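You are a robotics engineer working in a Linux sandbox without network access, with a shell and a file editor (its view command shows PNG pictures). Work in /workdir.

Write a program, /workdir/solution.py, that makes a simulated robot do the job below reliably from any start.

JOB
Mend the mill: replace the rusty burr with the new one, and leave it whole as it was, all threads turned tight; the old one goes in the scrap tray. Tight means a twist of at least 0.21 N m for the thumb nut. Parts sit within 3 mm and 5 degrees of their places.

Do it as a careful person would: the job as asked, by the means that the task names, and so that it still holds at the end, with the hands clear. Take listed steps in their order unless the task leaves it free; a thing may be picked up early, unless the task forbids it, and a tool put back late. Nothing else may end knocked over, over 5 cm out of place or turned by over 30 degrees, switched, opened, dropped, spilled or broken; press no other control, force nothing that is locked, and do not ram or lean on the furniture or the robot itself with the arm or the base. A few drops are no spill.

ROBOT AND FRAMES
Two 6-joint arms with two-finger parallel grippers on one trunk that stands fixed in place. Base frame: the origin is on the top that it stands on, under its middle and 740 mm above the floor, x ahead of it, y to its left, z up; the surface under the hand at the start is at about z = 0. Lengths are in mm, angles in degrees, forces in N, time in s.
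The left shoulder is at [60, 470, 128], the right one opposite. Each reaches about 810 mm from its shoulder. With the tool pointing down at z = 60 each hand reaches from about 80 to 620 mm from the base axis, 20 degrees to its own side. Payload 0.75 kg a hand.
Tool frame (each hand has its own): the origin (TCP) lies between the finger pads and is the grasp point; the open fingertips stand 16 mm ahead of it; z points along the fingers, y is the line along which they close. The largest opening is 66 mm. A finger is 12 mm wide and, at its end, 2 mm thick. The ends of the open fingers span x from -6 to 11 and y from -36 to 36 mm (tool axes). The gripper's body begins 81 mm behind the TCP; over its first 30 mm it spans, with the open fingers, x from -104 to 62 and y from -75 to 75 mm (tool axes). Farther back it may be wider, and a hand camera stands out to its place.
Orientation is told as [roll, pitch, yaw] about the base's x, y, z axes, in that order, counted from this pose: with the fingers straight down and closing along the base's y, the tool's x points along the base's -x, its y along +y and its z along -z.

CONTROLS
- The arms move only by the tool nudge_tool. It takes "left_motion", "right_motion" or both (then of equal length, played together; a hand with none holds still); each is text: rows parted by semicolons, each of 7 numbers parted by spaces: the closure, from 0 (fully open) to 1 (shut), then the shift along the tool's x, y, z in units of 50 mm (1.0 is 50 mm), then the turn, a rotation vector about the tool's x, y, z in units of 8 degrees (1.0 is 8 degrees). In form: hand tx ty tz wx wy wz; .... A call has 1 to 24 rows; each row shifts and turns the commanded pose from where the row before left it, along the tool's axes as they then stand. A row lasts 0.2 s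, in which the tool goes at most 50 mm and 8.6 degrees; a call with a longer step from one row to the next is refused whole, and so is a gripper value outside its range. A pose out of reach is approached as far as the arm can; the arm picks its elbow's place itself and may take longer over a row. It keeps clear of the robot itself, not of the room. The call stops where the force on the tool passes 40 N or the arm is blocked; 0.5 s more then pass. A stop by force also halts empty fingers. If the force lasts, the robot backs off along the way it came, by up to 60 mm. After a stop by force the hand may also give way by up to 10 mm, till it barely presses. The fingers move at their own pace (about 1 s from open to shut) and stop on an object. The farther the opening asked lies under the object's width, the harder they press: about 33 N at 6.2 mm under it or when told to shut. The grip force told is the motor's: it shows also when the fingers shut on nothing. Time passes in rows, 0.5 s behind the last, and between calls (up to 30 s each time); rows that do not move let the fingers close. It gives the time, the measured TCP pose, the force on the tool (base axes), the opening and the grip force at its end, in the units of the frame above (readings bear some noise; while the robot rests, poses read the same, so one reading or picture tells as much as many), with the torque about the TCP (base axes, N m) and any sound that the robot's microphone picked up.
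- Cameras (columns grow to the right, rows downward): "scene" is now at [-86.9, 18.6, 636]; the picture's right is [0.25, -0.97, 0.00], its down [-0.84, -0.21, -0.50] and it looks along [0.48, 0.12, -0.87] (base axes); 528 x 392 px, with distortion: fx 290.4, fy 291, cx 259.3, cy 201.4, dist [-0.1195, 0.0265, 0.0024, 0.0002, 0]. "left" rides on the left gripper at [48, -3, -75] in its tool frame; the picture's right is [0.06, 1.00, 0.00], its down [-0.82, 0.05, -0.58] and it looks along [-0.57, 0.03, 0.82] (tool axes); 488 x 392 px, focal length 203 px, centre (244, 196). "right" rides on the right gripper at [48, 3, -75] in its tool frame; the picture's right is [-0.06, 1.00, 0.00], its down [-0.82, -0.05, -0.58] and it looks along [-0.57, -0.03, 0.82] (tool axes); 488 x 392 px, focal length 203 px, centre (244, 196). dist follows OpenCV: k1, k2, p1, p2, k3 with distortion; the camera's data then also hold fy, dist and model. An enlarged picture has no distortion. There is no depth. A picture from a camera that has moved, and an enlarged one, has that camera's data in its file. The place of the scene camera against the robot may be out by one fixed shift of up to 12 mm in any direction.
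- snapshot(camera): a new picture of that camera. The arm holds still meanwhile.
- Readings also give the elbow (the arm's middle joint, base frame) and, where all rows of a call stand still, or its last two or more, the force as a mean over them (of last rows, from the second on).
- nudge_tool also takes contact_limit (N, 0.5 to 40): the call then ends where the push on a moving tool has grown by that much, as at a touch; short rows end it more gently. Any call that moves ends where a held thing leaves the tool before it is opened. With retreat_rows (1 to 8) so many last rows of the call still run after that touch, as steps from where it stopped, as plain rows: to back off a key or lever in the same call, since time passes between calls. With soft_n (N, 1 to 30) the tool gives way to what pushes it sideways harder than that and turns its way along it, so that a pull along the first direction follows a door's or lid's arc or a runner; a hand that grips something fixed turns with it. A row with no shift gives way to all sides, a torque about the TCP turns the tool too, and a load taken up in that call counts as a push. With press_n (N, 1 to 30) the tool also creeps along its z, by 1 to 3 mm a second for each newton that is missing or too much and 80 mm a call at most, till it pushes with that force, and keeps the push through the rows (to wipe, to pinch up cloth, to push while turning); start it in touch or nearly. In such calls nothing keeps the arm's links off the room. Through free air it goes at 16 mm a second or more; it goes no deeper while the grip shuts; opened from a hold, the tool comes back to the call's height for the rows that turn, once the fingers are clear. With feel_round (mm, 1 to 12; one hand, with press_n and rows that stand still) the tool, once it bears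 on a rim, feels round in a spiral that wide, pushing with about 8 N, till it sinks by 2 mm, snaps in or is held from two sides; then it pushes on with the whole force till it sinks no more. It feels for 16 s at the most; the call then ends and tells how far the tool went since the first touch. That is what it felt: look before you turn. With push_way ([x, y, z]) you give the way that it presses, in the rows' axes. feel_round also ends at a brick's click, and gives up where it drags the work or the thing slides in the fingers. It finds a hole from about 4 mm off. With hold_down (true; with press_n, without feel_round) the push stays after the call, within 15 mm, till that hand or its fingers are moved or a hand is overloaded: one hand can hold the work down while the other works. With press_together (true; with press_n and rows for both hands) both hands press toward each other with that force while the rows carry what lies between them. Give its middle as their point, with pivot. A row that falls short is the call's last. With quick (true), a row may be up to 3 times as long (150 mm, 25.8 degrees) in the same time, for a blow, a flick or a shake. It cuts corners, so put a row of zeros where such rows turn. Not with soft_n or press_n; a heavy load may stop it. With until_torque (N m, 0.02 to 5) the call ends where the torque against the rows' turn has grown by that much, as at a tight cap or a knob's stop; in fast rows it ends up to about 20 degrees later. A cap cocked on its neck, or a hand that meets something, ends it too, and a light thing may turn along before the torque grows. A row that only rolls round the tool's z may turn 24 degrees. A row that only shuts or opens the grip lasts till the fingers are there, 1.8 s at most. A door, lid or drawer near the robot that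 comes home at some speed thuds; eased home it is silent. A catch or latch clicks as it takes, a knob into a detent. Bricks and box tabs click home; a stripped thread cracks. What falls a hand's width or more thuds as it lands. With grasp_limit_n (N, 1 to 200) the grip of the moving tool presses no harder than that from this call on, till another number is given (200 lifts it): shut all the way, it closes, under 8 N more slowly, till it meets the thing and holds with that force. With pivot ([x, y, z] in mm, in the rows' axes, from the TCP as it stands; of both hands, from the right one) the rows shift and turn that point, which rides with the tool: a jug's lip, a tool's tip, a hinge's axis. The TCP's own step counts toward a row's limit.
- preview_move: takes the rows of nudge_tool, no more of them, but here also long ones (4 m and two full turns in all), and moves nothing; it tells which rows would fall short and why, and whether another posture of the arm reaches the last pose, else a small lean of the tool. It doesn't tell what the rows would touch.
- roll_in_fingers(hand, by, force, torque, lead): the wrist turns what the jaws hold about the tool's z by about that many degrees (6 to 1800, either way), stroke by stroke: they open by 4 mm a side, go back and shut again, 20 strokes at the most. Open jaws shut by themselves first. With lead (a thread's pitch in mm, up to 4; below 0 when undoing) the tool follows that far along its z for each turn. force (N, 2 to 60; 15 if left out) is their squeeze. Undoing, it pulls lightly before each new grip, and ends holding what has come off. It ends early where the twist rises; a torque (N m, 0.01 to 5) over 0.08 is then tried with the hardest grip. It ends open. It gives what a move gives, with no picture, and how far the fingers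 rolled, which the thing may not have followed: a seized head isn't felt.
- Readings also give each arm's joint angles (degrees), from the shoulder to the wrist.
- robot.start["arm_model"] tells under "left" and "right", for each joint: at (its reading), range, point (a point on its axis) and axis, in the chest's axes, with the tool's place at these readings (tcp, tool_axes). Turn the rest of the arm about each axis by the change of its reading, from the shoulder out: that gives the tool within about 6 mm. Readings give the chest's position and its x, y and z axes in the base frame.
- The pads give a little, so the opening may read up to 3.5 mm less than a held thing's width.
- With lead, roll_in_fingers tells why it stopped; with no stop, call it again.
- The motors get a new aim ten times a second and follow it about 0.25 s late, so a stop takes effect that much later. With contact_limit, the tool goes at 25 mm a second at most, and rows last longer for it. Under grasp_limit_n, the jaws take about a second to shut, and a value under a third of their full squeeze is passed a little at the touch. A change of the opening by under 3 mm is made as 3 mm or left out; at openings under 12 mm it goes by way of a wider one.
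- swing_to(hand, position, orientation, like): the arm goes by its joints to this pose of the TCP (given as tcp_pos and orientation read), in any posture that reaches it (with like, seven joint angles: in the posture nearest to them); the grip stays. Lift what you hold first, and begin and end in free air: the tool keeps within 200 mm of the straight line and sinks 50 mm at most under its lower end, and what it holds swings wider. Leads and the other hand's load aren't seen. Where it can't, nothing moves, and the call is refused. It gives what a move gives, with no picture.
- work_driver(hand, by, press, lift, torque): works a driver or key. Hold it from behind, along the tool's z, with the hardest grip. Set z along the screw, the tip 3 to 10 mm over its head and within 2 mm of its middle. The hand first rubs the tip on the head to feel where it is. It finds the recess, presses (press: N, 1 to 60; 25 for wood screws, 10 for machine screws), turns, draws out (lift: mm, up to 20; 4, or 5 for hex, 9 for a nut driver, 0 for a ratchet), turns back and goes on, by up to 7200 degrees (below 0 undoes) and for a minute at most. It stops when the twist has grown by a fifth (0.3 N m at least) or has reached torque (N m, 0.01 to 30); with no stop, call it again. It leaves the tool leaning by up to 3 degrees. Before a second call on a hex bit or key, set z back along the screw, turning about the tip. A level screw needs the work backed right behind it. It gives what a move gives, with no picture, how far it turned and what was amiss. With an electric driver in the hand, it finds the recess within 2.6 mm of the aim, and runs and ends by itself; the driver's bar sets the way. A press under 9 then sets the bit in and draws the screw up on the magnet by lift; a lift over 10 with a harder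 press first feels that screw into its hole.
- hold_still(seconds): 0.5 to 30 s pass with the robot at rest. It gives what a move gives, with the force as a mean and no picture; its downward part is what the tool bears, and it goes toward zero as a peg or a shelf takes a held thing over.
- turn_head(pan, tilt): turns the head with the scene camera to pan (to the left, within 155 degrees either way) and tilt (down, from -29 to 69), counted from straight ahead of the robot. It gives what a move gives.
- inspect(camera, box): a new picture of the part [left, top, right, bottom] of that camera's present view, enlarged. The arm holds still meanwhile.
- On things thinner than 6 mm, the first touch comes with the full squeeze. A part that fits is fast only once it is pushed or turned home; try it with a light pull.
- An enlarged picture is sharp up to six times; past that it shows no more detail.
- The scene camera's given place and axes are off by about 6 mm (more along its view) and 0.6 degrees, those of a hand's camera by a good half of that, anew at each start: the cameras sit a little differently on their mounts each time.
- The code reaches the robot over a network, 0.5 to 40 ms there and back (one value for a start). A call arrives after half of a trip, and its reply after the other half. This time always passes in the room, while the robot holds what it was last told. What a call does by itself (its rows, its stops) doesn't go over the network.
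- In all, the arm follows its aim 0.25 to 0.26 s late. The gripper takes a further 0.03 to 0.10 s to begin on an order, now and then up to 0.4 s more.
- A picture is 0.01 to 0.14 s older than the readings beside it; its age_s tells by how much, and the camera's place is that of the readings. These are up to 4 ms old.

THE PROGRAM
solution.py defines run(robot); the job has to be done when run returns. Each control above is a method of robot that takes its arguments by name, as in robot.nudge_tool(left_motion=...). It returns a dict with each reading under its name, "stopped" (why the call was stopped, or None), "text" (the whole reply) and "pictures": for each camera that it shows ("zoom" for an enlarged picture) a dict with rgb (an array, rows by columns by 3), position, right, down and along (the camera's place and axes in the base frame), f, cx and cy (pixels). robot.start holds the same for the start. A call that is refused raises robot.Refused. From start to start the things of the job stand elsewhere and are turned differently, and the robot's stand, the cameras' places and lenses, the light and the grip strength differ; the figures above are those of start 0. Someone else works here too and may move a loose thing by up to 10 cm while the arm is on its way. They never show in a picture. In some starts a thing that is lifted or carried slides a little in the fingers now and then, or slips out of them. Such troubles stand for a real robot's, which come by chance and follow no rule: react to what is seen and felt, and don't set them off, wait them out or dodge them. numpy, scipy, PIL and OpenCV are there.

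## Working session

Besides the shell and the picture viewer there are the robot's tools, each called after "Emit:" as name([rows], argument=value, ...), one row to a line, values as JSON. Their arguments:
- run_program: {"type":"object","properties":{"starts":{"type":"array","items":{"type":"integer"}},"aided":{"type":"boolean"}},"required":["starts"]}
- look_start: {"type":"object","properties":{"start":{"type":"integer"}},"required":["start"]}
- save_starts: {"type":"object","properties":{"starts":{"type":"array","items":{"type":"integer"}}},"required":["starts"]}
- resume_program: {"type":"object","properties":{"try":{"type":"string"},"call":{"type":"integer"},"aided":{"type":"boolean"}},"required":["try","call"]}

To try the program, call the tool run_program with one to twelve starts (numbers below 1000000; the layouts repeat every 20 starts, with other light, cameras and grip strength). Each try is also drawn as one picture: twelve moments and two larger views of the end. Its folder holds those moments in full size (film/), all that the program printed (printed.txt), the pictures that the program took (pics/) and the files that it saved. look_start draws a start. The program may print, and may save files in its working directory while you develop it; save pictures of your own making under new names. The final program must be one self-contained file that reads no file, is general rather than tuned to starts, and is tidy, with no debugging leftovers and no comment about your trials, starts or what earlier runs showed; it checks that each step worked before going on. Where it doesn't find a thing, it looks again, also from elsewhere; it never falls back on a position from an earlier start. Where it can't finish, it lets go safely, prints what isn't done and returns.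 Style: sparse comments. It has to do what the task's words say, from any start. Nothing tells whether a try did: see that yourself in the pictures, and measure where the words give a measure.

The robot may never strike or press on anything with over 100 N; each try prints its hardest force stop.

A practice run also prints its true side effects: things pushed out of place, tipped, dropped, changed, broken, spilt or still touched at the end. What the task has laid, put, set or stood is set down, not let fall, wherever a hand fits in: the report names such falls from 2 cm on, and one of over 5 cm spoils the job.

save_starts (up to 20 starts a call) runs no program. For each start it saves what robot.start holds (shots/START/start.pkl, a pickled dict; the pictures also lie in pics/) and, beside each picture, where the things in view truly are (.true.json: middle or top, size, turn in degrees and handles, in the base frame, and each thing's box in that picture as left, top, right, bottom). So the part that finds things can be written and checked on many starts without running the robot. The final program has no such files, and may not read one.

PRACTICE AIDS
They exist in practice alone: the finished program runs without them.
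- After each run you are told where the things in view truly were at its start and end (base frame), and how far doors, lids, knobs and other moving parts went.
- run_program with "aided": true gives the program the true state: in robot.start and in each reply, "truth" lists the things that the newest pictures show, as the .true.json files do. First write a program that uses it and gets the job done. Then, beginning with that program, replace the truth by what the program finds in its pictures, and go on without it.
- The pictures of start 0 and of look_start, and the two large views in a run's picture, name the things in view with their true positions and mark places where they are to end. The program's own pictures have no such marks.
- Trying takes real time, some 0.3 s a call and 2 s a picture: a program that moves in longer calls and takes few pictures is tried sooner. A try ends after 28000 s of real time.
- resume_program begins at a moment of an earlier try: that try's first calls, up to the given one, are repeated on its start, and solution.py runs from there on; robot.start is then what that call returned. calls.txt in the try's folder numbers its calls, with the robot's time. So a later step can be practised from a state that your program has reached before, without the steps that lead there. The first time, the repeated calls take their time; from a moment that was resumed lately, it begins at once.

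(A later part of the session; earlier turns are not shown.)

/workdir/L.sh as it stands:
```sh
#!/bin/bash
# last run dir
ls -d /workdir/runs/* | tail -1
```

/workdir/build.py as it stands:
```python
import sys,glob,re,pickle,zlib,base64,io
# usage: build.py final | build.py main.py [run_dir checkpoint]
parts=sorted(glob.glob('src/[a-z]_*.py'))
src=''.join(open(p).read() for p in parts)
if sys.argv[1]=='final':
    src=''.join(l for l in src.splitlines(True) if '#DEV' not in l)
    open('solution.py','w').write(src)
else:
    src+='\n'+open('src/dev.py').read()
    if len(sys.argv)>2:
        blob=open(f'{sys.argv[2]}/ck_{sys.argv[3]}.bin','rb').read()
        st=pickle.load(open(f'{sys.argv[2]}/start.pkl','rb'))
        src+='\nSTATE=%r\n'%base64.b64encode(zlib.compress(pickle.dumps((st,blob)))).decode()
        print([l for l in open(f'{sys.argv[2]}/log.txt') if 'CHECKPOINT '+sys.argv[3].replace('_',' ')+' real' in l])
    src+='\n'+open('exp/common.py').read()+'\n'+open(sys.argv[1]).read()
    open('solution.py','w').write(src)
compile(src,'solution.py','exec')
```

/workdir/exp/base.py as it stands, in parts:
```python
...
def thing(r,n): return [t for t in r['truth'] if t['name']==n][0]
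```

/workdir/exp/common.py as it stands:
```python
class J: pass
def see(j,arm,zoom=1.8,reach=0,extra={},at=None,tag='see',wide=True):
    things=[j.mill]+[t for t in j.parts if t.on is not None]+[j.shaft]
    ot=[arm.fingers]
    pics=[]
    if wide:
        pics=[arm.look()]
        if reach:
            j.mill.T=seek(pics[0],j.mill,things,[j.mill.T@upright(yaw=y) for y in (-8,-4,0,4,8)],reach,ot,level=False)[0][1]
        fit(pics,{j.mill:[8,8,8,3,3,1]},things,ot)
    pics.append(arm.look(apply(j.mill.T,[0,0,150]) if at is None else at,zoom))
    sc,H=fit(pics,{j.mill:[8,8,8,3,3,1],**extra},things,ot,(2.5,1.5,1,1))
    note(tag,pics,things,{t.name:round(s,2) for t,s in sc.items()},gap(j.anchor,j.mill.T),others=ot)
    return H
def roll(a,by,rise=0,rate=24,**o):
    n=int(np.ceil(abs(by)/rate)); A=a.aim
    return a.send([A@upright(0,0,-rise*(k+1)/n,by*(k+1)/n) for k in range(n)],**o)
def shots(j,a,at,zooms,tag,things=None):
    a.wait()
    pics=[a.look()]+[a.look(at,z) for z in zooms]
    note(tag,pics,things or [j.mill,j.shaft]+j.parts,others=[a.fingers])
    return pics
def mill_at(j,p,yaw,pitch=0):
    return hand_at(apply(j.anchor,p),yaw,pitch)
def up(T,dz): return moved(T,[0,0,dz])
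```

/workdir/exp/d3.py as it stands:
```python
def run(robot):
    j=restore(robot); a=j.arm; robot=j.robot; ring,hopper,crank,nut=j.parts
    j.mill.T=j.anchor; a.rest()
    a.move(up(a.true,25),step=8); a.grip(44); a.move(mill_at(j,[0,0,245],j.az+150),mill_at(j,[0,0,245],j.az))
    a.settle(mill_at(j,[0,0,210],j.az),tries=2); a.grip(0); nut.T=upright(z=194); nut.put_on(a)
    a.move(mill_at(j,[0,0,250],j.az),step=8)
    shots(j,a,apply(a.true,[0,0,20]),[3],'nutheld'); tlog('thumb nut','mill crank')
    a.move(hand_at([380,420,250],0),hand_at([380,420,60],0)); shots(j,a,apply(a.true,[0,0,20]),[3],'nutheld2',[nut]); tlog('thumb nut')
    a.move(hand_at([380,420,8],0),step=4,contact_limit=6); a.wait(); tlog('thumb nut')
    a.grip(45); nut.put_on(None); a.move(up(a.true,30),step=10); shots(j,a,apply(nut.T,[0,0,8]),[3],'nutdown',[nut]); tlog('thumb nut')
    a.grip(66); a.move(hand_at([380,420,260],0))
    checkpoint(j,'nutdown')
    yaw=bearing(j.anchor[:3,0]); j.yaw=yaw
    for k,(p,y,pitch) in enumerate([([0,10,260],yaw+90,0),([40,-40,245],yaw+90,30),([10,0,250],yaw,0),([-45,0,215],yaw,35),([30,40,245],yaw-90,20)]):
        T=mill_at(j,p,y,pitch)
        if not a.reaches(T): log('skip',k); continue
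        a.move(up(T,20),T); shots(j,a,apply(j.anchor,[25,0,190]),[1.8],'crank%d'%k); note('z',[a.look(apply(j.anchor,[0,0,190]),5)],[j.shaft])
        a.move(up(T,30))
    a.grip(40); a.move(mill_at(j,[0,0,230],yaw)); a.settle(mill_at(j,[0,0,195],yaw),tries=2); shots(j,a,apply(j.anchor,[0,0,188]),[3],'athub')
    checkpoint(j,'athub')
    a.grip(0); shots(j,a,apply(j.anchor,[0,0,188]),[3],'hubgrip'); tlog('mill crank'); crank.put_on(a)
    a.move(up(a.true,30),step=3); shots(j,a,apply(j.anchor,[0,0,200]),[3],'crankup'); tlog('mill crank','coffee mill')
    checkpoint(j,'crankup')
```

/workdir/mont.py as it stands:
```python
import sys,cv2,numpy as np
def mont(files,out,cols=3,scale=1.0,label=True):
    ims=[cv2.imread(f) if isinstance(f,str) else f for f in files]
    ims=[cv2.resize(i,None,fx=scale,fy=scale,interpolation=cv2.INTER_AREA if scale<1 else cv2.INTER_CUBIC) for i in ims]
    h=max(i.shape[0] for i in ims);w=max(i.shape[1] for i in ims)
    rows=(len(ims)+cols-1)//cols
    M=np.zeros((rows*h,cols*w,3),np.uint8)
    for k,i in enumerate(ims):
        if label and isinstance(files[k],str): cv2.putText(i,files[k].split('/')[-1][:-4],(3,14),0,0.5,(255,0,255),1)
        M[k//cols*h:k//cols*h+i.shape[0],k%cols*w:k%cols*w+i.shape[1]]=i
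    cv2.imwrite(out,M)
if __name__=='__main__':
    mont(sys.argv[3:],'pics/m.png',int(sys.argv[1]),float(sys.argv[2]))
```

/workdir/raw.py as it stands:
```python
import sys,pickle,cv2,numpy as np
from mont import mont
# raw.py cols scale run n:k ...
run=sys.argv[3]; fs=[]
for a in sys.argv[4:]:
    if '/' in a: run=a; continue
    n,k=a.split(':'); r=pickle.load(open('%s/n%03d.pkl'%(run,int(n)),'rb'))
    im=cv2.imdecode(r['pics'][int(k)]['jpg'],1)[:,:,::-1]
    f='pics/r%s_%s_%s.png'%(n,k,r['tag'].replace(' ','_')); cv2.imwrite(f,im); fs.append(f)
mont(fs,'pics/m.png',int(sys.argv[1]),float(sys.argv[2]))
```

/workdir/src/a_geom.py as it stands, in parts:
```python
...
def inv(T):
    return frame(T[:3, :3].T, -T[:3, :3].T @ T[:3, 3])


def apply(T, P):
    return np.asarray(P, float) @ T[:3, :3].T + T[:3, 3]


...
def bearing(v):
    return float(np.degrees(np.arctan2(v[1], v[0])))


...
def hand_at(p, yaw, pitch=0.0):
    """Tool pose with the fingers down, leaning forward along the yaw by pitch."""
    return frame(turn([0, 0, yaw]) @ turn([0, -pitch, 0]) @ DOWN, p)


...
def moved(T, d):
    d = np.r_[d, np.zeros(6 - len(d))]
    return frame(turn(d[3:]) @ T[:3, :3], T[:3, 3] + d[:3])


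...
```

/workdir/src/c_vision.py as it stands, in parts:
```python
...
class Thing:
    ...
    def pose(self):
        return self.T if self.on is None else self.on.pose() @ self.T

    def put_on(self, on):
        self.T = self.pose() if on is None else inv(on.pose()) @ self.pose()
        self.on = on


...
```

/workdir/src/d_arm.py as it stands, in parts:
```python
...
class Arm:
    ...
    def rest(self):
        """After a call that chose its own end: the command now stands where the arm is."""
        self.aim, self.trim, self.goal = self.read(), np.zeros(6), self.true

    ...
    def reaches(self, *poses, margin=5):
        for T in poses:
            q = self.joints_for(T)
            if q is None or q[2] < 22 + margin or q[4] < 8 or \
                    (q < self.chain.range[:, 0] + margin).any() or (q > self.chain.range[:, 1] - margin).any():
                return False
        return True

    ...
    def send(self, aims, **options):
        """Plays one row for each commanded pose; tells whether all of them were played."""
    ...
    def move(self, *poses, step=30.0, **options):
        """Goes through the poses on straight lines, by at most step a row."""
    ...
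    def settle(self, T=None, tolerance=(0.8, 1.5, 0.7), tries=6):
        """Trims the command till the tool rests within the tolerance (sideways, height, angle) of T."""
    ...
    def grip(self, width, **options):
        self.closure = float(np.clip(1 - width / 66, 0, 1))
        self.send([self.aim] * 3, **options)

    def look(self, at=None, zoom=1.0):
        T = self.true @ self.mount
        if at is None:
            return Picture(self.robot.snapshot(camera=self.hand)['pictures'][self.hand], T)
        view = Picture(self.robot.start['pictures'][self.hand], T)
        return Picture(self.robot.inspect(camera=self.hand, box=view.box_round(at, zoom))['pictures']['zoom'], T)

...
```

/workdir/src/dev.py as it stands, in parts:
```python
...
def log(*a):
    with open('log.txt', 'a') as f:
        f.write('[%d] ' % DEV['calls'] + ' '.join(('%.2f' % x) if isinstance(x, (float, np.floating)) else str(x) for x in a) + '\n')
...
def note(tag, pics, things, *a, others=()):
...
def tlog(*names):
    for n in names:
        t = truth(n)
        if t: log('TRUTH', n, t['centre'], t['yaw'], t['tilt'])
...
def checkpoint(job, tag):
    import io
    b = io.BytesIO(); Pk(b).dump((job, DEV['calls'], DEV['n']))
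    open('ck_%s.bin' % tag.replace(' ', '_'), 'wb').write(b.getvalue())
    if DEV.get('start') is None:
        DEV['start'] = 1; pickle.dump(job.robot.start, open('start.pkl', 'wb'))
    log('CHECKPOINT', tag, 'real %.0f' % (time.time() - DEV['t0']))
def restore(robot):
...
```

View /workdir/pics/m.png

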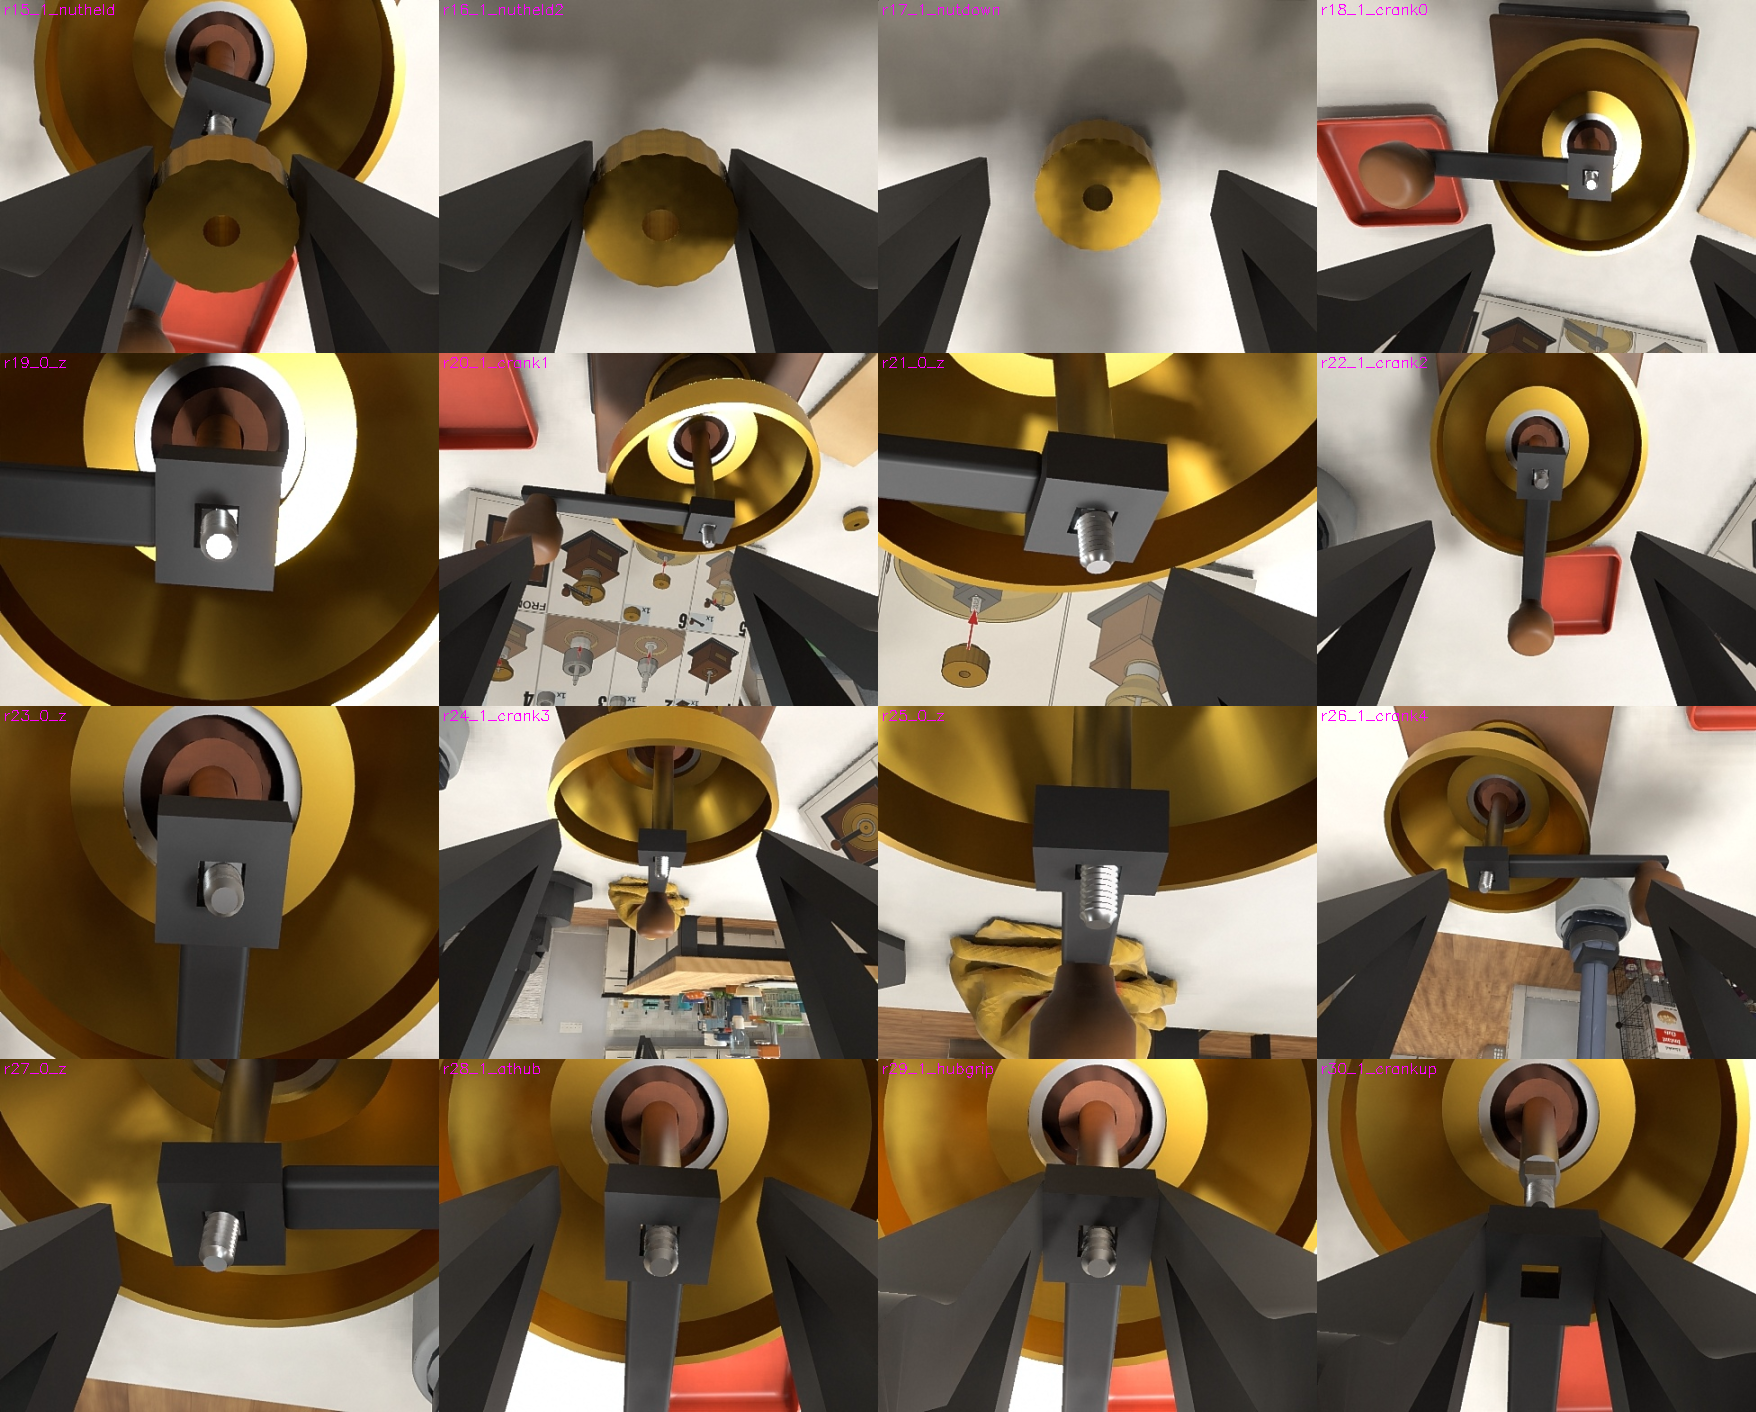

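```bash
cd /workdir; cat > exp/d4.py <<'EOF'
def run(robot):
    j=restore(robot); a=j.arm; robot=j.robot; ring,hopper,crank,nut=j.parts
    a.grip(0); crank.put_on(a)
    for k in range(10):
        a.send([up(a.aim,1.5),up(a.aim,3)])
        note('lift',[a.look(apply(a.true,[0,0,15]),2)],[j.mill,j.shaft,hopper]); tlog('mill crank','coffee mill')
    checkpoint(j,'crankup')
EOF
python3 build.py exp/d4.py runs/013_start0 athub
```

```text
['[134] CHECKPOINT athub real 70\n']
```

Emit:
resume_program(try="013_start0", call=134, aided=true)

```text
start 0: the program ran to its end; ended at 172 s after 21 calls; force stops 0; side effects: mill crank is still touched; picture: runs/014_start0/film.png
truly, at the start (base frame, mm): coffee mill middle [216.0, 131.0, 99.0], turned -82.0 degrees; new burr middle [223.0, 348.0, 23.0], turned 4.0 degrees; ring burr middle [216.0, 131.0, 110.0], turned -82.0 degrees; bean hopper middle [216.0, 131.0, 145.0], turned -82.0 degrees; mill crank middle [222.0, 89.0, 196.0], turned -82.0 degrees; thumb nut middle [216.0, 131.0, 196.0], turned -82.0 degrees; rusty burr middle [216.0, 131.0, 111.0], turned -82.0 degrees; mill scrap top [301.0, -48.0, 4.0], turned -77.0 degrees; small yellow t-shirt middle [298.0, -461.0, 32.0], its own corners (two of the hem, then the upper outer ends) [[219.0, -465.0, 1.0], [291.0, -457.0, 1.0], [347.0, -559.0, 1.0], [243.0, -384.0, 1.0]], the middle of its top edge [382.0, -484.0, 5.0], 21% lying open; spare part board middle [252.0, 314.0, 5.0], turned -102.0 degrees; coffee mill leaflet middle [548.0, 131.0, 133.0], turned -95.0 degrees
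truly, at the end (base frame, mm): coffee mill middle [216.0, 134.0, 99.0], turned -81.0 degrees; new burr middle [223.0, 348.0, 23.0], turned 4.0 degrees; ring burr middle [216.0, 134.0, 110.0], turned -81.0 degrees; bean hopper middle [216.0, 134.0, 145.0], turned -81.0 degrees; mill crank middle [222.0, 88.0, 219.0], turned -81.0 degrees; thumb nut middle [379.0, 418.0, 8.0], turned 20.0 degrees; rusty burr middle [216.0, 134.0, 111.0], turned -81.0 degrees; mill scrap top [301.0, -48.0, 4.0], turned -77.0 degrees; spare part board middle [252.0, 314.0, 5.0], turned -102.0 degrees; scrap tray middle [301.0, -48.0, 12.0], turned -77.0 degrees; small yellow t-shirt middle [298.0, -461.0, 32.0], its own corners (two of the hem, then the upper outer ends) [[219.0, -465.0, 1.0], [291.0, -457.0, 1.0], [347.0, -559.0, 1.0], [243.0, -384.0, 1.0]], the middle of its top edge [382.0, -484.0, 5.0], 21% lying open; coffee mill leaflet middle [548.0, 131.0, 133.0], turned -95.0 degrees
```

```bash
cd /workdir; R=$(./L.sh); cut -c1-200 $R/log.txt | grep -v NOTE; python3 mont.py 5 0.7 $R/n*lift.jpg
```

```text
[135]    . l 162.70 [215.81 131.57 194.48] [ -3.2   2.5 -76.4] F [ 1.1 -0.7  0.1] T [-0.1   0.04  0.  ] w 19.70 32.60 
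[136]    . l 163.70 [215.71 131.46 195.48] [ -3.2   2.5 -76.4] F [ -1.    4.1 -10.2] T [-0.49 -0.09  0.03] w 19.70 33.70 
[137] TRUTH mill crank [222.0, 88.0, 194.0] -82.00 5
[137] TRUTH coffee mill [216.0, 131.0, 99.0] -82.00 0
[138]    . l 164.60 [215.71 131.37 195.52] [ -3.3   2.7 -76.4] F [ -1.5   4.3 -15.9] T [-0.52 -0.05  0.01] w 19.70 33.20 
[139] TRUTH mill crank [222.0, 88.0, 194.0] -82.00 5
[139] TRUTH coffee mill [216.0, 131.0, 99.0] -82.00 0
[140]    . l 165.60 [216.26 133.19 195.61] [ -3.3   3.4 -75.9] F [ -2.3   5.3 -19. ] T [-0.42 -0.07  0.08] w 19.70 32.70 
[141] TRUTH mill crank [223.0, 90.0, 194.0] -81.00 5
[141] TRUTH coffee mill [216.0, 133.0, 99.0] -81.00 0
[142]    . l 166.60 [215.97 134.   195.91] [ -3.4   3.9 -75.9] F [ -2.7   7.2 -18.6] T [-0.35 -0.09  0.04] w 19.70 33.40 
[143] TRUTH mill crank [223.0, 91.0, 194.0] -81.00 5
[143] TRUTH coffee mill [216.0, 134.0, 99.0] -81.00 0
[144]    . l 167.50 [216.59 133.46 204.11] [ -3.3   3.4 -76.1] F [ 0.5  3.2 -6. ] T [-0.18 -0.08  0.02] w 19.70 33.00 
[145] TRUTH mill crank [223.0, 91.0, 203.0] -81.00 5
[145] TRUTH coffee mill [216.0, 134.0, 99.0] -81.00 0
[146]    . l 168.50 [216.8  133.44 207.51] [ -3.3   3.4 -76.1] F [-1.8  4.8 -5.9] T [-0.16 -0.05  0.  ] w 19.70 33.40 
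[147] TRUTH mill crank [223.0, 90.0, 206.0] -81.00 5
[147] TRUTH coffee mill [216.0, 134.0, 99.0] -81.00 0
[148]    . l 169.50 [217.11 133.23 210.73] [ -3.3   3.3 -76.1] F [ 0.   5.2 -5.9] T [-0.16  0.   -0.02] w 19.70 32.70 
[149] TRUTH mill crank [224.0, 90.0, 209.0] -81.00 5
[149] TRUTH coffee mill [216.0, 134.0, 99.0] -81.00 0
[150]    . l 170.40 [216.66 131.06 214.02] [ -3.2   2.8 -76.3] F [ 1.1 -0.8 -5.5] T [-0.16 -0.15 -0.04] w 19.70 32.90 
[151] TRUTH mill crank [223.0, 88.0, 213.0] -81.00 4
[151] TRUTH coffee mill [216.0, 134.0, 99.0] -81.00 0
[152]    . l 171.40 [215.94 130.52 217.82] [ -3.2   2.8 -76.4] F [ 0.6 -0.3 -5.2] T [-0.18 -0.14 -0.05] w 19.70 33.10 
[153] TRUTH mill crank [222.0, 87.0, 217.0] -81.00 4
[153] TRUTH coffee mill [216.0, 134.0, 99.0] -81.00 0
[154]    . l 172.30 [215.65 130.8  220.23] [ -3.2   2.8 -76.5] F [ 0.2 -1.7 -5.3] T [-0.15 -0.17  0.05] w 19.70 33.20 
[155] TRUTH mill crank [222.0, 88.0, 219.0] -81.00 4
[155] TRUTH coffee mill [216.0, 134.0, 99.0] -81.00 0
[155] CHECKPOINT crankup real 81
```

View /workdir/pics/m.png

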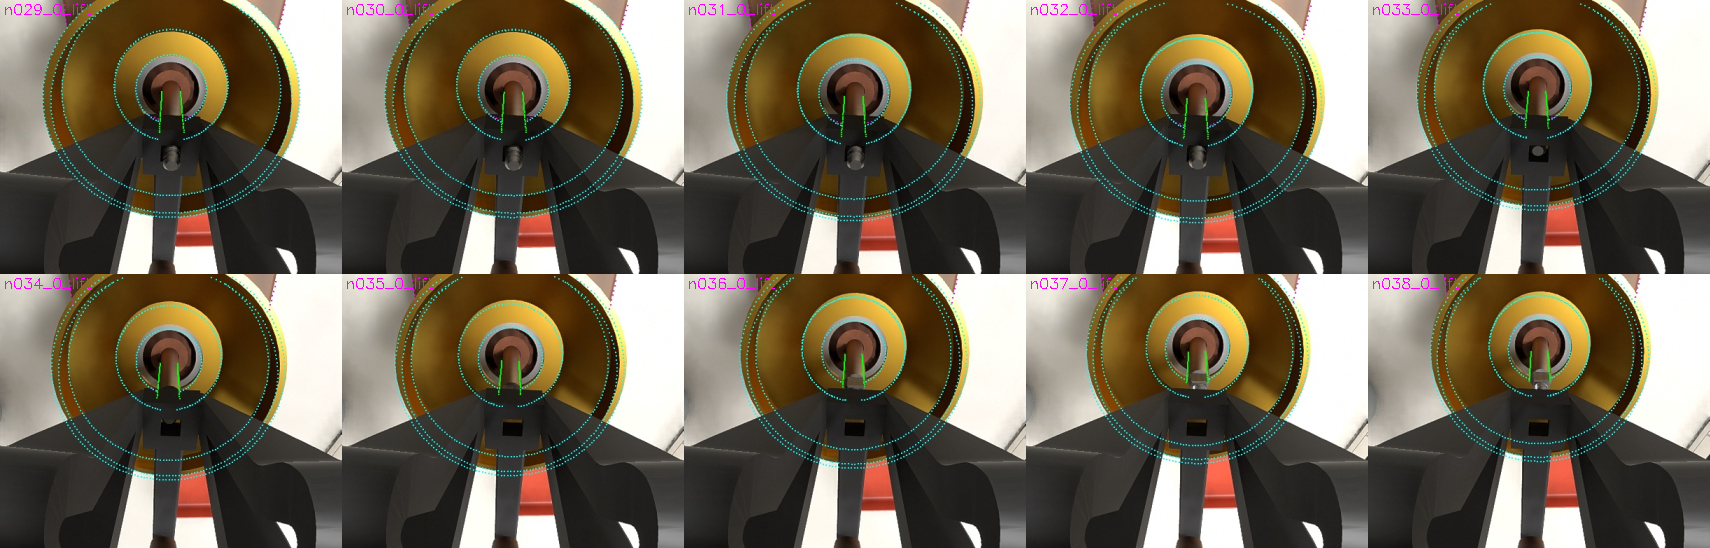

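```bash
cd /workdir; cat >> exp/common.py <<'EOF'
def lift(j,a,total,names,step=3,n=2):
    for k in range(int(total/step/n)):
        a.move(up(a.goal,step*n),step=step)
    note('lift',[a.look()],[j.mill,j.shaft]); tlog(*names)
def setdown(j,a,thing,xy,yaw,pitch,width,name,high=270):
    off=a.true[2,3]-thing.pose()[2,3]
    a.move(hand_at([*a.goal[:2,3],high],bearing(-a.goal[:3,0]),pitch),hand_at([*xy,high],yaw,pitch),hand_at([*xy,off+40],yaw,pitch))
    shots(j,a,apply(thing.pose(),[0,0,10]),[2],thing.name+'held',[thing]); tlog(name)
    a.move(hand_at([*xy,off+20],yaw,pitch),step=4)
    a.move(hand_at([*xy,off-12],yaw,pitch),step=4,contact_limit=6); a.rest()
    a.grip(width); thing.put_on(None); a.move(up(a.true,50),step=10); a.grip(66); shots(j,a,apply(thing.T,[0,0,8]),[2],thing.name+'down',[thing]); tlog(name)
    a.move(hand_at([*xy,high],yaw,pitch))
EOF
cat > exp/d5.py <<'EOF'
def run(robot):
    j=restore(robot); a=j.arm; robot=j.robot; ring,hopper,crank,nut=j.parts; yaw=j.yaw
    a.move(mill_at(j,[1,0,195],yaw,-5),step=2); a.grip(0); crank.put_on(a)
    a.move(mill_at(j,[-0.5,0,195],yaw,1),step=2); note('level',[a.look()],[j.mill]); tlog('mill crank','coffee mill')
    lift(j,a,36,['mill crank','coffee mill'])
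    shots(j,a,apply(j.anchor,[0,0,200]),[3],'crankup')
    crank.T=inv(a.true)@moved(j.anchor,[0,0,a.true[2,3]-17])
    setdown(j,a,crank,(400,500),30,0,40,'mill crank')
    checkpoint(j,'crankdown')
    for k,(p,y,pitch) in enumerate([([-20,0,230],yaw,0),([-45,0,200],yaw,35),([-45,40,200],yaw-45,45)]):
        T=mill_at(j,p,y,pitch)
        a.move(up(T,50),T); shots(j,a,apply(j.anchor,[0,0,187]),[1.8,6],'shaft%d'%k)
        a.move(up(T,50))
    az=j.az; u=np.array([np.cos(np.radians(az)),np.sin(np.radians(az)),0]); m=j.anchor[:3,3]; v=np.cross([0,0,1],u)
    a.grip(24); a.move(hand_at(m+v*50.5+[0,0,220],az)); a.move(hand_at(m+v*50.5+[0,0,185],az),step=8); a.settle(hand_at(m+v*50.5+[0,0,172],az),tries=2)
    shots(j,a,apply(j.anchor,[0,0,160]),[],'atrim')
    checkpoint(j,'atrim')
    a.grip(0); shots(j,a,apply(j.anchor,[0,0,160]),[],'rimgrip'); tlog('bean hopper','coffee mill'); hopper.put_on(a)
    lift(j,a,18,['bean hopper','coffee mill','ring burr']); a.move(up(a.goal,75),step=8); shots(j,a,apply(j.anchor,[0,0,160]),[],'hopperup'); tlog('bean hopper','coffee mill','ring burr')
    checkpoint(j,'hopperup')
EOF
python3 build.py exp/d5.py runs/013_start0 athub
```

```text
['[134] CHECKPOINT athub real 70\n']
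```

Emit:
resume_program(try="013_start0", call=134, aided=true)

```text
start 0: the program ran to its end; ended at 222 s after 63 calls; force stops 0; side effects: mill hopper is still touched; picture: runs/015_start0/film.png
truly, at the start (base frame, mm): coffee mill middle [216.0, 131.0, 99.0], turned -82.0 degrees; new burr middle [223.0, 348.0, 23.0], turned 4.0 degrees; ring burr middle [216.0, 131.0, 110.0], turned -82.0 degrees; bean hopper middle [216.0, 131.0, 145.0], turned -82.0 degrees; mill crank middle [222.0, 89.0, 196.0], turned -82.0 degrees; thumb nut middle [216.0, 131.0, 196.0], turned -82.0 degrees; rusty burr middle [216.0, 131.0, 111.0], turned -82.0 degrees; mill scrap top [301.0, -48.0, 4.0], turned -77.0 degrees; small yellow t-shirt middle [298.0, -461.0, 32.0], its own corners (two of the hem, then the upper outer ends) [[219.0, -465.0, 1.0], [291.0, -457.0, 1.0], [347.0, -559.0, 1.0], [243.0, -384.0, 1.0]], the middle of its top edge [382.0, -484.0, 5.0], 21% lying open; spare part board middle [252.0, 314.0, 5.0], turned -102.0 degrees; coffee mill leaflet middle [548.0, 131.0, 133.0], turned -95.0 degrees
truly, at the end (base frame, mm): coffee mill middle [216.0, 131.0, 99.0], turned -82.0 degrees; new burr middle [223.0, 348.0, 23.0], turned 4.0 degrees; ring burr middle [216.0, 133.0, 110.0], turned -82.0 degrees; bean hopper middle [218.0, 134.0, 223.0], turned -84.0 degrees; mill crank middle [444.0, 523.0, 18.0], turned 31.0 degrees; thumb nut middle [379.0, 418.0, 8.0], turned 20.0 degrees; rusty burr middle [216.0, 132.0, 111.0], turned -82.0 degrees; mill scrap top [301.0, -48.0, 4.0], turned -77.0 degrees; small yellow t-shirt middle [298.0, -461.0, 32.0], its own corners (two of the hem, then the upper outer ends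) [[219.0, -465.0, 1.0], [291.0, -457.0, 1.0], [347.0, -559.0, 1.0], [243.0, -384.0, 1.0]], the middle of its top edge [382.0, -484.0, 5.0], 21% lying open; spare part board middle [252.0, 314.0, 5.0], turned -102.0 degrees; scrap tray middle [301.0, -48.0, 12.0], turned -77.0 degrees; coffee mill leaflet middle [548.0, 131.0, 133.0], turned -95.0 degrees
```

```bash
cd /workdir; R=$(./L.sh); cut -c1-180 $R/log.txt; ls $R/*.jpg | tr '\n' ' '
```

```text
[135]    . l 162.50 [215.35 132.94 200.77] [ -2.9   6.3 -76.5] F [-2.8  7.1 -3.4] T [-0.25 -0.02 -0.03] w 39.80 0.00 
[136]    . l 164.10 [215.33 133.11 200.36] [ -2.7   6.6 -76.5] F [-2.7  5.8  0.6] T [-0.26 -0.04  0.01] w 19.70 33.70 
[137]    . l 165.40 [215.7  134.29 199.38] [ -3.1   1.6 -76.3] F [ 0.3 -0.2  7.4] T [ 0.38  0.13 -0.02] w 19.70 32.90 
[138] NOTE 29 level
[138] TRUTH mill crank [222.0, 89.0, 196.0] -82.00 0
[138] TRUTH coffee mill [216.0, 131.0, 99.0] -82.00 0
[139]    . l 166.50 [215.6  134.09 200.  ] [ -3.1   1.5 -76.3] F [-1.9  4.3 -5.2] T [-0.14 -0.18 -0.02] w 19.70 33.20 
[140]    . l 167.70 [215.73 134.48 205.67] [ -3.2   1.6 -76.3] F [-1.1  3.8 -5.3] T [-0.14 -0.13 -0.01] w 19.70 33.40 
[141]    . l 168.60 [216.15 133.85 211.88] [ -3.2   1.5 -76.3] F [-3.2  5.  -5.8] T [-0.14 -0.12  0.04] w 19.70 33.20 
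[142]    . l 169.50 [216.36 133.41 218.19] [ -3.2   1.4 -76.4] F [-1.2  3.9 -4.2] T [-0.16 -0.11  0.04] w 19.70 33.30 
[143]    . l 170.40 [216.74 131.95 225.75] [ -3.1   1.1 -76.4] F [-2.6  5.1 -4.9] T [-0.18 -0.14 -0.02] w 19.70 32.90 
[144]    . l 171.40 [215.74 132.61 230.03] [ -3.1   1.3 -76.4] F [-0.8  4.1 -4.2] T [-0.13 -0.19  0.04] w 19.70 32.70 
[145] NOTE 30 lift
[145] TRUTH mill crank [222.0, 87.0, 227.0] -82.00 0
[145] TRUTH coffee mill [216.0, 131.0, 99.0] -82.00 0
[146]    . l 172.40 [215.74 132.51 230.35] [ -3.1   1.2 -76.4] F [-1.9  3.  -3.9] T [-0.17 -0.16  0.02] w 19.70 32.40 
[148] NOTE 31 crankup
[149]    . l 177.80 [400.36 499.94  67.14] [-1.7  4.7 36.9] F [ 1.1 -0.5  2.5] T [-0.03  0.26 -0.04] w 19.70 32.90 
[150]    . l 178.80 [400.06 499.41  65.94] [-1.7  4.7 36.9] F [0.3 1.  2.1] T [ 0.02  0.27 -0.05] w 19.70 33.10 
[152] NOTE 32 crankheld
[152] TRUTH mill crank [440.0, 523.0, 63.0] 30.00 2
[153]    . l 180.40 [402.95 499.62  46.71] [-1.7  4.6 37. ] F [ 0.4 -0.3  3.5] T [-0.01  0.29 -0.04] w 19.70 32.30 
[154]    . l 182.80 [404.11 499.78  19.01] [-1.6  4.4 37.2] F [-0.5 -0.7 -1.1] T [ 0.08 -0.35  0.02] w 19.70 33.10 stopped in row 8 (left hand): the force on the tool changed by as
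[155]    . l 184.10 [403.41 499.61  18.96] [-1.5  4.6 37.2] F [ 2.1  0.2 -0.3] T [-0.01 -0.21  0.05] w 39.80 0.00 
[156]    . l 185.60 [399.42 498.95  61.61] [-0.9  6.  36.8] F [ 0.1  1.4 -5. ] T [ 0.03 -0.24 -0.01] w 39.80 0.00 
[157]    . l 187.20 [399.6  498.68  62.41] [-1.1  6.  36.8] F [ 0.6 -0.4 -4.5] T [ 0.11 -0.18 -0.01] w 65.60 0.00 
[158]    . l 188.20 [399.81 498.66  62.74] [-1.1  5.9 36.8] F [ 1.1 -0.3 -4. ] T [ 0.08 -0.16 -0.02] w 65.60 0.00 
[160] NOTE 33 crankdown
[160] TRUTH mill crank [444.0, 523.0, 18.0] 31.00 0
[161]    . l 190.20 [400.18 497.64 269.32] [-0.6  5.  35.1] F [-4.  -0.8 -3.8] T [-0.06 -0.2  -0.03] w 65.60 0.00 
[161] CHECKPOINT crankdown real 44
[162]    . l 194.10 [213.76 152.37 230.32] [ -3.3   3.2 -76.4] F [ 2.3 -3.8  4. ] T [ 0.19  0.12 -0.02] w 65.60 0.00 
[163]    . l 195.10 [213.65 152.07 229.72] [ -3.3   3.2 -76.4] F [ 1.5 -4.6  2.5] T [ 0.22  0.14 -0.01] w 65.60 0.10 
[166] NOTE 34 shaft0
[167]    . l 196.10 [213.36 151.78 279.77] [ -3.1   3.  -76.9] F [-3.4  5.7 -4.6] T [-0.23 -0.04  0.  ] w 65.60 0.20 
[168]    . l 198.10 [207.32 178.64 201.86] [ -7.4 -32.8 -74.3] F [ 0.8 -0.6  2.6] T [ 0.18  0.09 -0.11] w 65.60 0.10 
[169]    . l 199.10 [207.21 178.54 201.36] [ -7.5 -32.8 -74.1] F [ 0.  -0.6  2.3] T [ 0.18  0.12 -0.08] w 65.60 0.10 
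[172] NOTE 35 shaft1
[173]    . l 200.10 [209.3  176.2  239.77] [ -8.  -32.1 -73.6] F [ 0.7 -1.1 -4.8] T [-0.19 -0.09  0.05] w 65.60 0.10 
[174]    . l 202.20 [249.55 181.63 202.23] [  -7.7  -47.2 -119.3] F [ 0.8 -0.9  4.3] T [ 0.14  0.12 -0.22] w 65.60 0.00 
[175]    . l 203.20 [249.73 181.47 201.01] [  -7.8  -47.2 -119.1] F [ 1.3 -0.7  2.6] T [ 0.14  0.14 -0.17] w 65.60 0.10 
[178] NOTE 36 shaft2
[179]    . l 204.20 [249.63 181.57 244.3 ] [  -9.5  -47.4 -118.1] F [ 0.1 -0.6 -3.4] T [-0.09 -0.14  0.19] w 65.60 0.00 
[180]    . l 206.00 [249.87 181.69 246.76] [  -9.5  -47.3 -118.1] F [-0.7  0.2 -3.5] T [-0.15 -0.11  0.14] w 24.10 0.00 
[181]    . l 208.50 [260.01 153.09 218.64] [ -2.9   3.4 -60. ] F [-3.8  5.1 -4.5] T [-0.25 -0.05  0.  ] w 24.10 0.10 
[182]    . l 210.00 [260.8  152.43 187.46] [ -2.8   3.3 -59.7] F [ 0.3 -1.3  3.2] T [0.17 0.23 0.01] w 24.10 0.20 
[183]    . l 210.90 [260.81 151.74 174.9 ] [ -2.6   3.2 -59.7] F [ 0.3 -0.3  4. ] T [0.15 0.17 0.01] w 24.10 0.10 
[184]    . l 211.70 [261.2  151.34 173.7 ] [ -2.6   3.2 -59.7] F [ 0.4 -0.7  3.5] T [0.18 0.17 0.01] w 24.10 0.00 
[185]    . l 212.40 [261.31 152.72 168.67] [ -2.8   3.2 -59.4] F [ 2.6 -3.6  3.2] T [ 0.25  0.08 -0.05] w 24.10 0.00 
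[186]    . l 213.40 [261.52 152.93 168.57] [ -2.8   3.2 -59.4] F [ 1.5 -1.6  1.9] T [ 0.18  0.04 -0.02] w 24.10 0.10 
[187] NOTE 37 atrim
[187] CHECKPOINT atrim real 71
[188]    . l 214.90 [261.53 152.68 168.64] [ -3.1   3.1 -59.2] F [ 1.7 -4.2  4.6] T [0.15 0.33 0.03] w 5.10 33.10 
[189]    . l 216.00 [261.53 152.57 168.74] [ -3.1   3.1 -59.2] F [ 1.8 -3.5  4.1] T [0.16 0.3  0.05] w 5.10 32.80 
[190] NOTE 38 rimgrip
[190] TRUTH bean hopper [216.0, 134.0, 145.0] -84.00 1
[190] TRUTH coffee mill [216.0, 131.0, 99.0] -82.00 0
[191]    . l 216.90 [260.72 152.35 170.3 ] [ -3.1   3.3 -59.1] F [-2.5  0.1 -3.1] T [-0.27 -0.1   0.08] w 4.80 33.50 
[192]    . l 217.80 [259.62 151.93 173.45] [ -3.2   3.5 -59.3] F [-2.7 -0.5 -4. ] T [-0.29 -0.1   0.02] w 4.40 33.20 
[193]    . l 218.80 [257.82 151.48 178.98] [ -3.3   3.8 -59.6] F [-2.5 -0.9 -6. ] T [-0.25 -0.15  0.08] w 4.10 33.30 
[194] NOTE 39 lift
[194] TRUTH bean hopper [214.0, 133.0, 148.0] -84.00 8
[194] TRUTH coffee mill [216.0, 131.0, 99.0] -82.00 0
[194] TRUTH ring burr [216.0, 133.0, 110.0] -82.00 0
[195]    . l 221.30 [261.71 152.02 254.49] [ -2.7   3.7 -60. ] F [-1.4  3.1 -6.8] T [-0.22 -0.11 -0.02] w 4.10 33.10 
[196]    . l 222.30 [261.71 152.12 254.99] [ -2.7   3.7 -60. ] F [-2.1  3.  -6. ] T [-0.27 -0.15  0.02] w 4.10 32.70 
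[197] NOTE 40 hopperup
[197] TRUTH bean hopper [218.0, 134.0, 223.0] -84.00 10
[197] TRUTH coffee mill [216.0, 131.0, 99.0] -82.00 0
[197] TRUTH ring burr [216.0, 133.0, 110.0] -82.00 0
[197] CHECKPOINT hopperup real 90
/workdir/runs/015_start0/n029_0_level.jpg /workdir/runs/015_start0/n030_0_lift.jpg /workdir/runs/015_start0/n031_0_crankup.jpg /workdir/runs/015_start0/n031_1_crankup.jpg /workdir/runs/015_start0/n032_0_crankheld.jpg /workdir/runs/015_start0/n032_1_crankheld.jpg /workdir/runs/015_start0/n033_0_crankdown.jpg /workdir/runs/015_start0/n033_1_crankdown.jpg /workdir/runs/015_start0/n034_0_shaft0.jpg /workdir/runs/015_start0/n034_1_shaft0.jpg /workdir/runs/015_start0/n034_2_shaft0.jpg /workdir/runs/015_start0/n035_0_shaft1.jpg /workdir/runs/015_start0/n035_1_shaft1.jpg /workdir/runs/015_start0/n035_2_shaft1.jpg /workdir/runs/015_start0/n036_0_shaft2.jpg /workdir/runs/015_start0/n036_1_shaft2.jpg /workdir/runs/015_start0/n036_2_shaft2.jpg /workdir/runs/015_start0/n037_0_atrim.jpg /workdir/runs/015_start0/n038_0_rimgrip.jpg /workdir/runs/015_start0/n039_0_lift.jpg /workdir/runs/015_start0/n040_0_hopperup.jpg 
```

```bash
cd /workdir; R=$(./L.sh); python3 raw.py 4 0.9 $R 32:1 33:1 34:2 35:2 36:2 35:1 37:0 38:0 39:0 40:0 33:0 36:1
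```

```text
(no output)
```

View /workdir/pics/m.png

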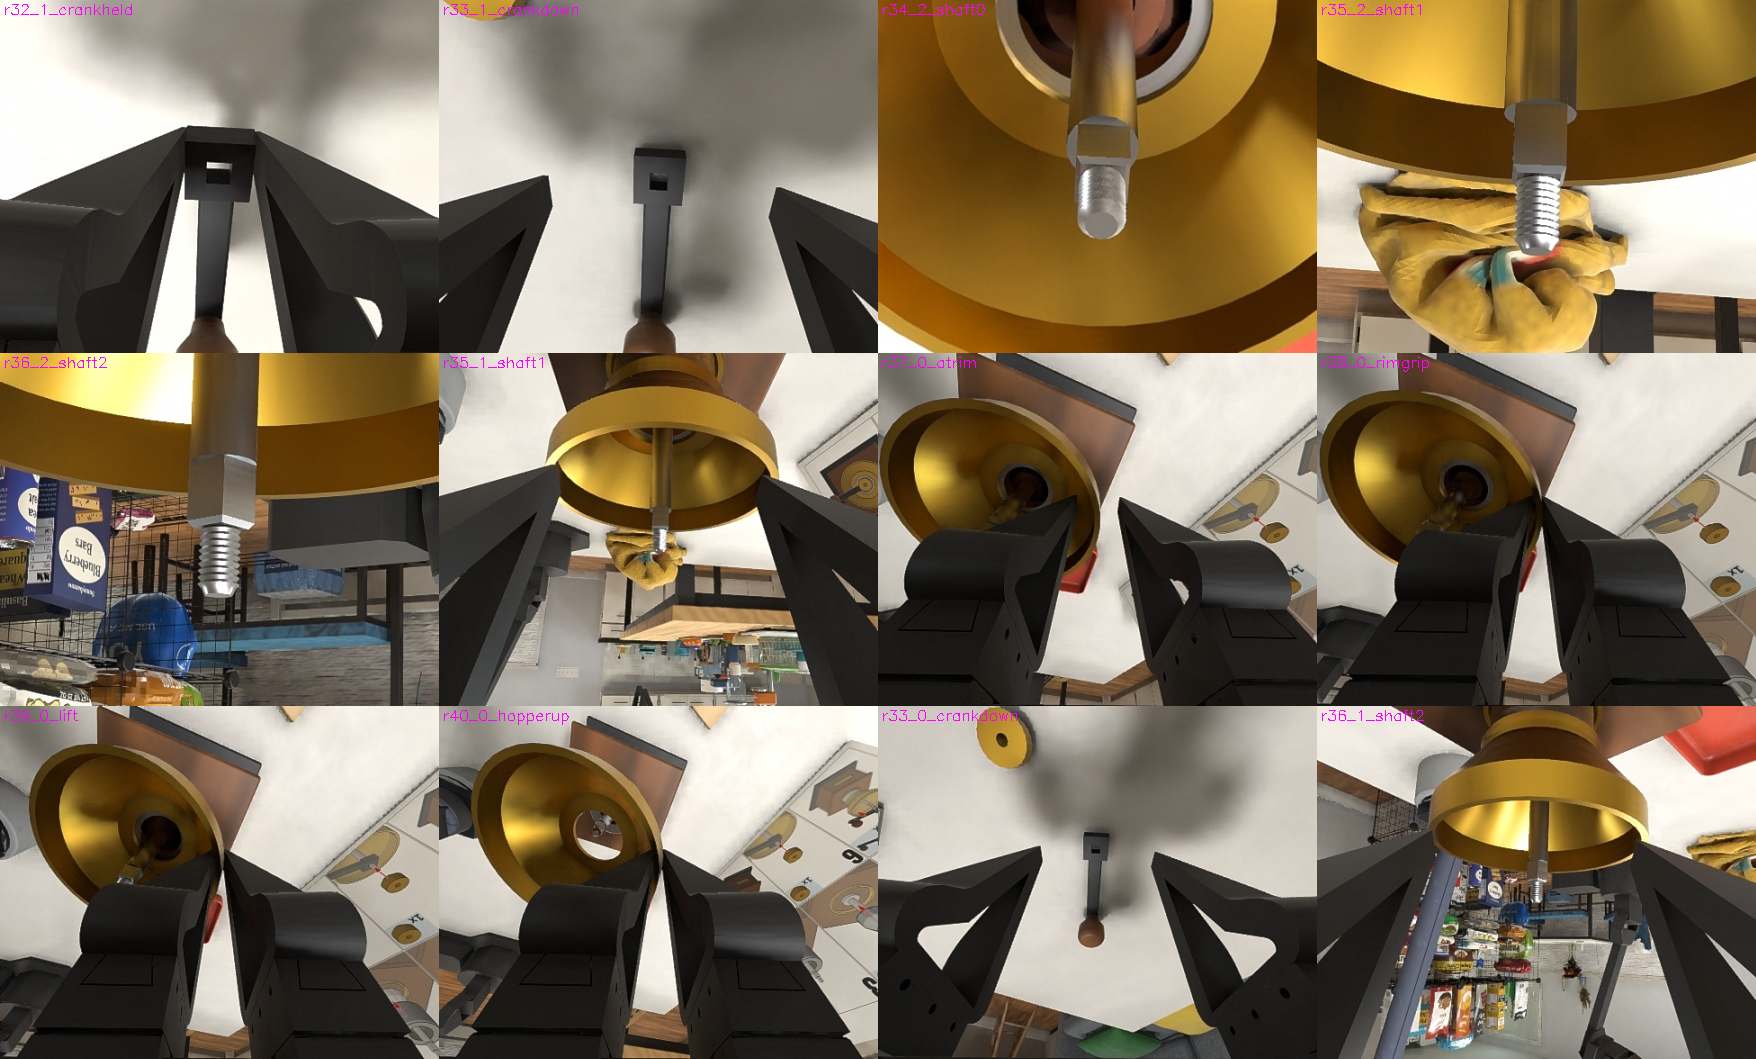

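```bash
cd /workdir; cat >> exp/common.py <<'EOF'
def views(j,a,at,zooms,tag,vs):
    for k,(p,y,pitch) in enumerate(vs):
        T=hand_at(p,y,pitch)
        if not a.reaches(T): log('skip',k); continue
        a.move(hand_at([*a.goal[:2,3],max(240,a.goal[2,3])],bearing(-a.goal[:3,0]),0),hand_at([*p[:2],max(240,p[2])],y,pitch),T); shots(j,a,at,zooms,tag+'%d'%k)
    a.move(hand_at([*p[:2],240],y,pitch))
EOF
cat > exp/d6.py <<'EOF'
def run(robot):
    j=restore(robot); a=j.arm; robot=j.robot; ring,hopper,crank,nut=j.parts; yaw=j.yaw
    az=j.az; u=np.array([np.cos(np.radians(az)),np.sin(np.radians(az)),0]); m=j.anchor[:3,3]; v=np.cross([0,0,1],u)
    a.move(up(a.goal,25),step=8)
    setdown(j,a,hopper,(300,640),30,0,24,'bean hopper',high=300)
    checkpoint(j,'hopperdown')
    views(j,a,m+[0,0,115],[3],'ring',[(m-u*10+[0,0,225],az,0),(m-u*70+[0,0,150],az,30)])
    a.move(hand_at(m-u*60+[0,0,170],az,25)); a.settle(hand_at(m+[0,0,122],az,25),tries=2); shots(j,a,m+[0,0,120],[2],'atring')
    checkpoint(j,'atring')
    a.grip(0); ring.put_on(a); shots(j,a,m+[0,0,120],[2],'ringgrip'); tlog('ring burr','rusty burr')
    lift(j,a,36,['ring burr','rusty burr','coffee mill']); a.move(up(a.goal,85),step=8); shots(j,a,m+[0,0,200],[2],'ringup'); tlog('ring burr','rusty burr','coffee mill')
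    setdown(j,a,ring,(330,500),10,25,66,'ring burr')
    checkpoint(j,'ringdown')
    views(j,a,m+[0,0,108],[4],'burr',[(m-u*10+[0,0,225],az,0),(m-u*70+[0,0,140],az,30),(m-u*60+[0,0,120],az,50)])
    a.move(hand_at(m-u*60+[0,0,170],az,35)); a.settle(hand_at(m+u*-4+[0,0,117],az,35),tries=2); shots(j,a,m+[0,0,110],[2],'atburr')
    checkpoint(j,'atburr')
EOF
python3 build.py exp/d6.py runs/015_start0 hopperup
```

```text
['[197] CHECKPOINT hopperup real 90\n']
```

Emit:
resume_program(try="015_start0", call=197, aided=true)

```text
start 0: the program ran to its end; ended at 306 s after 77 calls; force stops 0; side effects: none; picture: runs/016_start0/film.png
truly, at the start (base frame, mm): coffee mill middle [216.0, 131.0, 99.0], turned -82.0 degrees; new burr middle [223.0, 348.0, 23.0], turned 4.0 degrees; ring burr middle [216.0, 131.0, 110.0], turned -82.0 degrees; bean hopper middle [216.0, 131.0, 145.0], turned -82.0 degrees; mill crank middle [222.0, 89.0, 196.0], turned -82.0 degrees; thumb nut middle [216.0, 131.0, 196.0], turned -82.0 degrees; rusty burr middle [216.0, 131.0, 111.0], turned -82.0 degrees; mill scrap top [301.0, -48.0, 4.0], turned -77.0 degrees; small yellow t-shirt middle [298.0, -461.0, 32.0], its own corners (two of the hem, then the upper outer ends) [[219.0, -465.0, 1.0], [291.0, -457.0, 1.0], [347.0, -559.0, 1.0], [243.0, -384.0, 1.0]], the middle of its top edge [382.0, -484.0, 5.0], 21% lying open; spare part board middle [252.0, 314.0, 5.0], turned -102.0 degrees; coffee mill leaflet middle [548.0, 131.0, 133.0], turned -95.0 degrees
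truly, at the end (base frame, mm): coffee mill middle [216.0, 131.0, 99.0], turned -82.0 degrees; new burr middle [223.0, 348.0, 23.0], turned 4.0 degrees; mill crank middle [444.0, 523.0, 18.0], turned 30.0 degrees; rusty burr middle [215.0, 132.0, 111.0], turned -82.0 degrees; mill scrap top [301.0, -48.0, 4.0], turned -77.0 degrees; spare part board middle [252.0, 314.0, 5.0], turned -102.0 degrees; scrap tray middle [301.0, -48.0, 12.0], turned -77.0 degrees; small yellow t-shirt middle [298.0, -461.0, 32.0], its own corners (two of the hem, then the upper outer ends) [[219.0, -465.0, 1.0], [291.0, -457.0, 1.0], [347.0, -559.0, 1.0], [243.0, -384.0, 1.0]], the middle of its top edge [382.0, -484.0, 5.0], 21% lying open; coffee mill leaflet middle [548.0, 131.0, 133.0], turned -95.0 degrees
```

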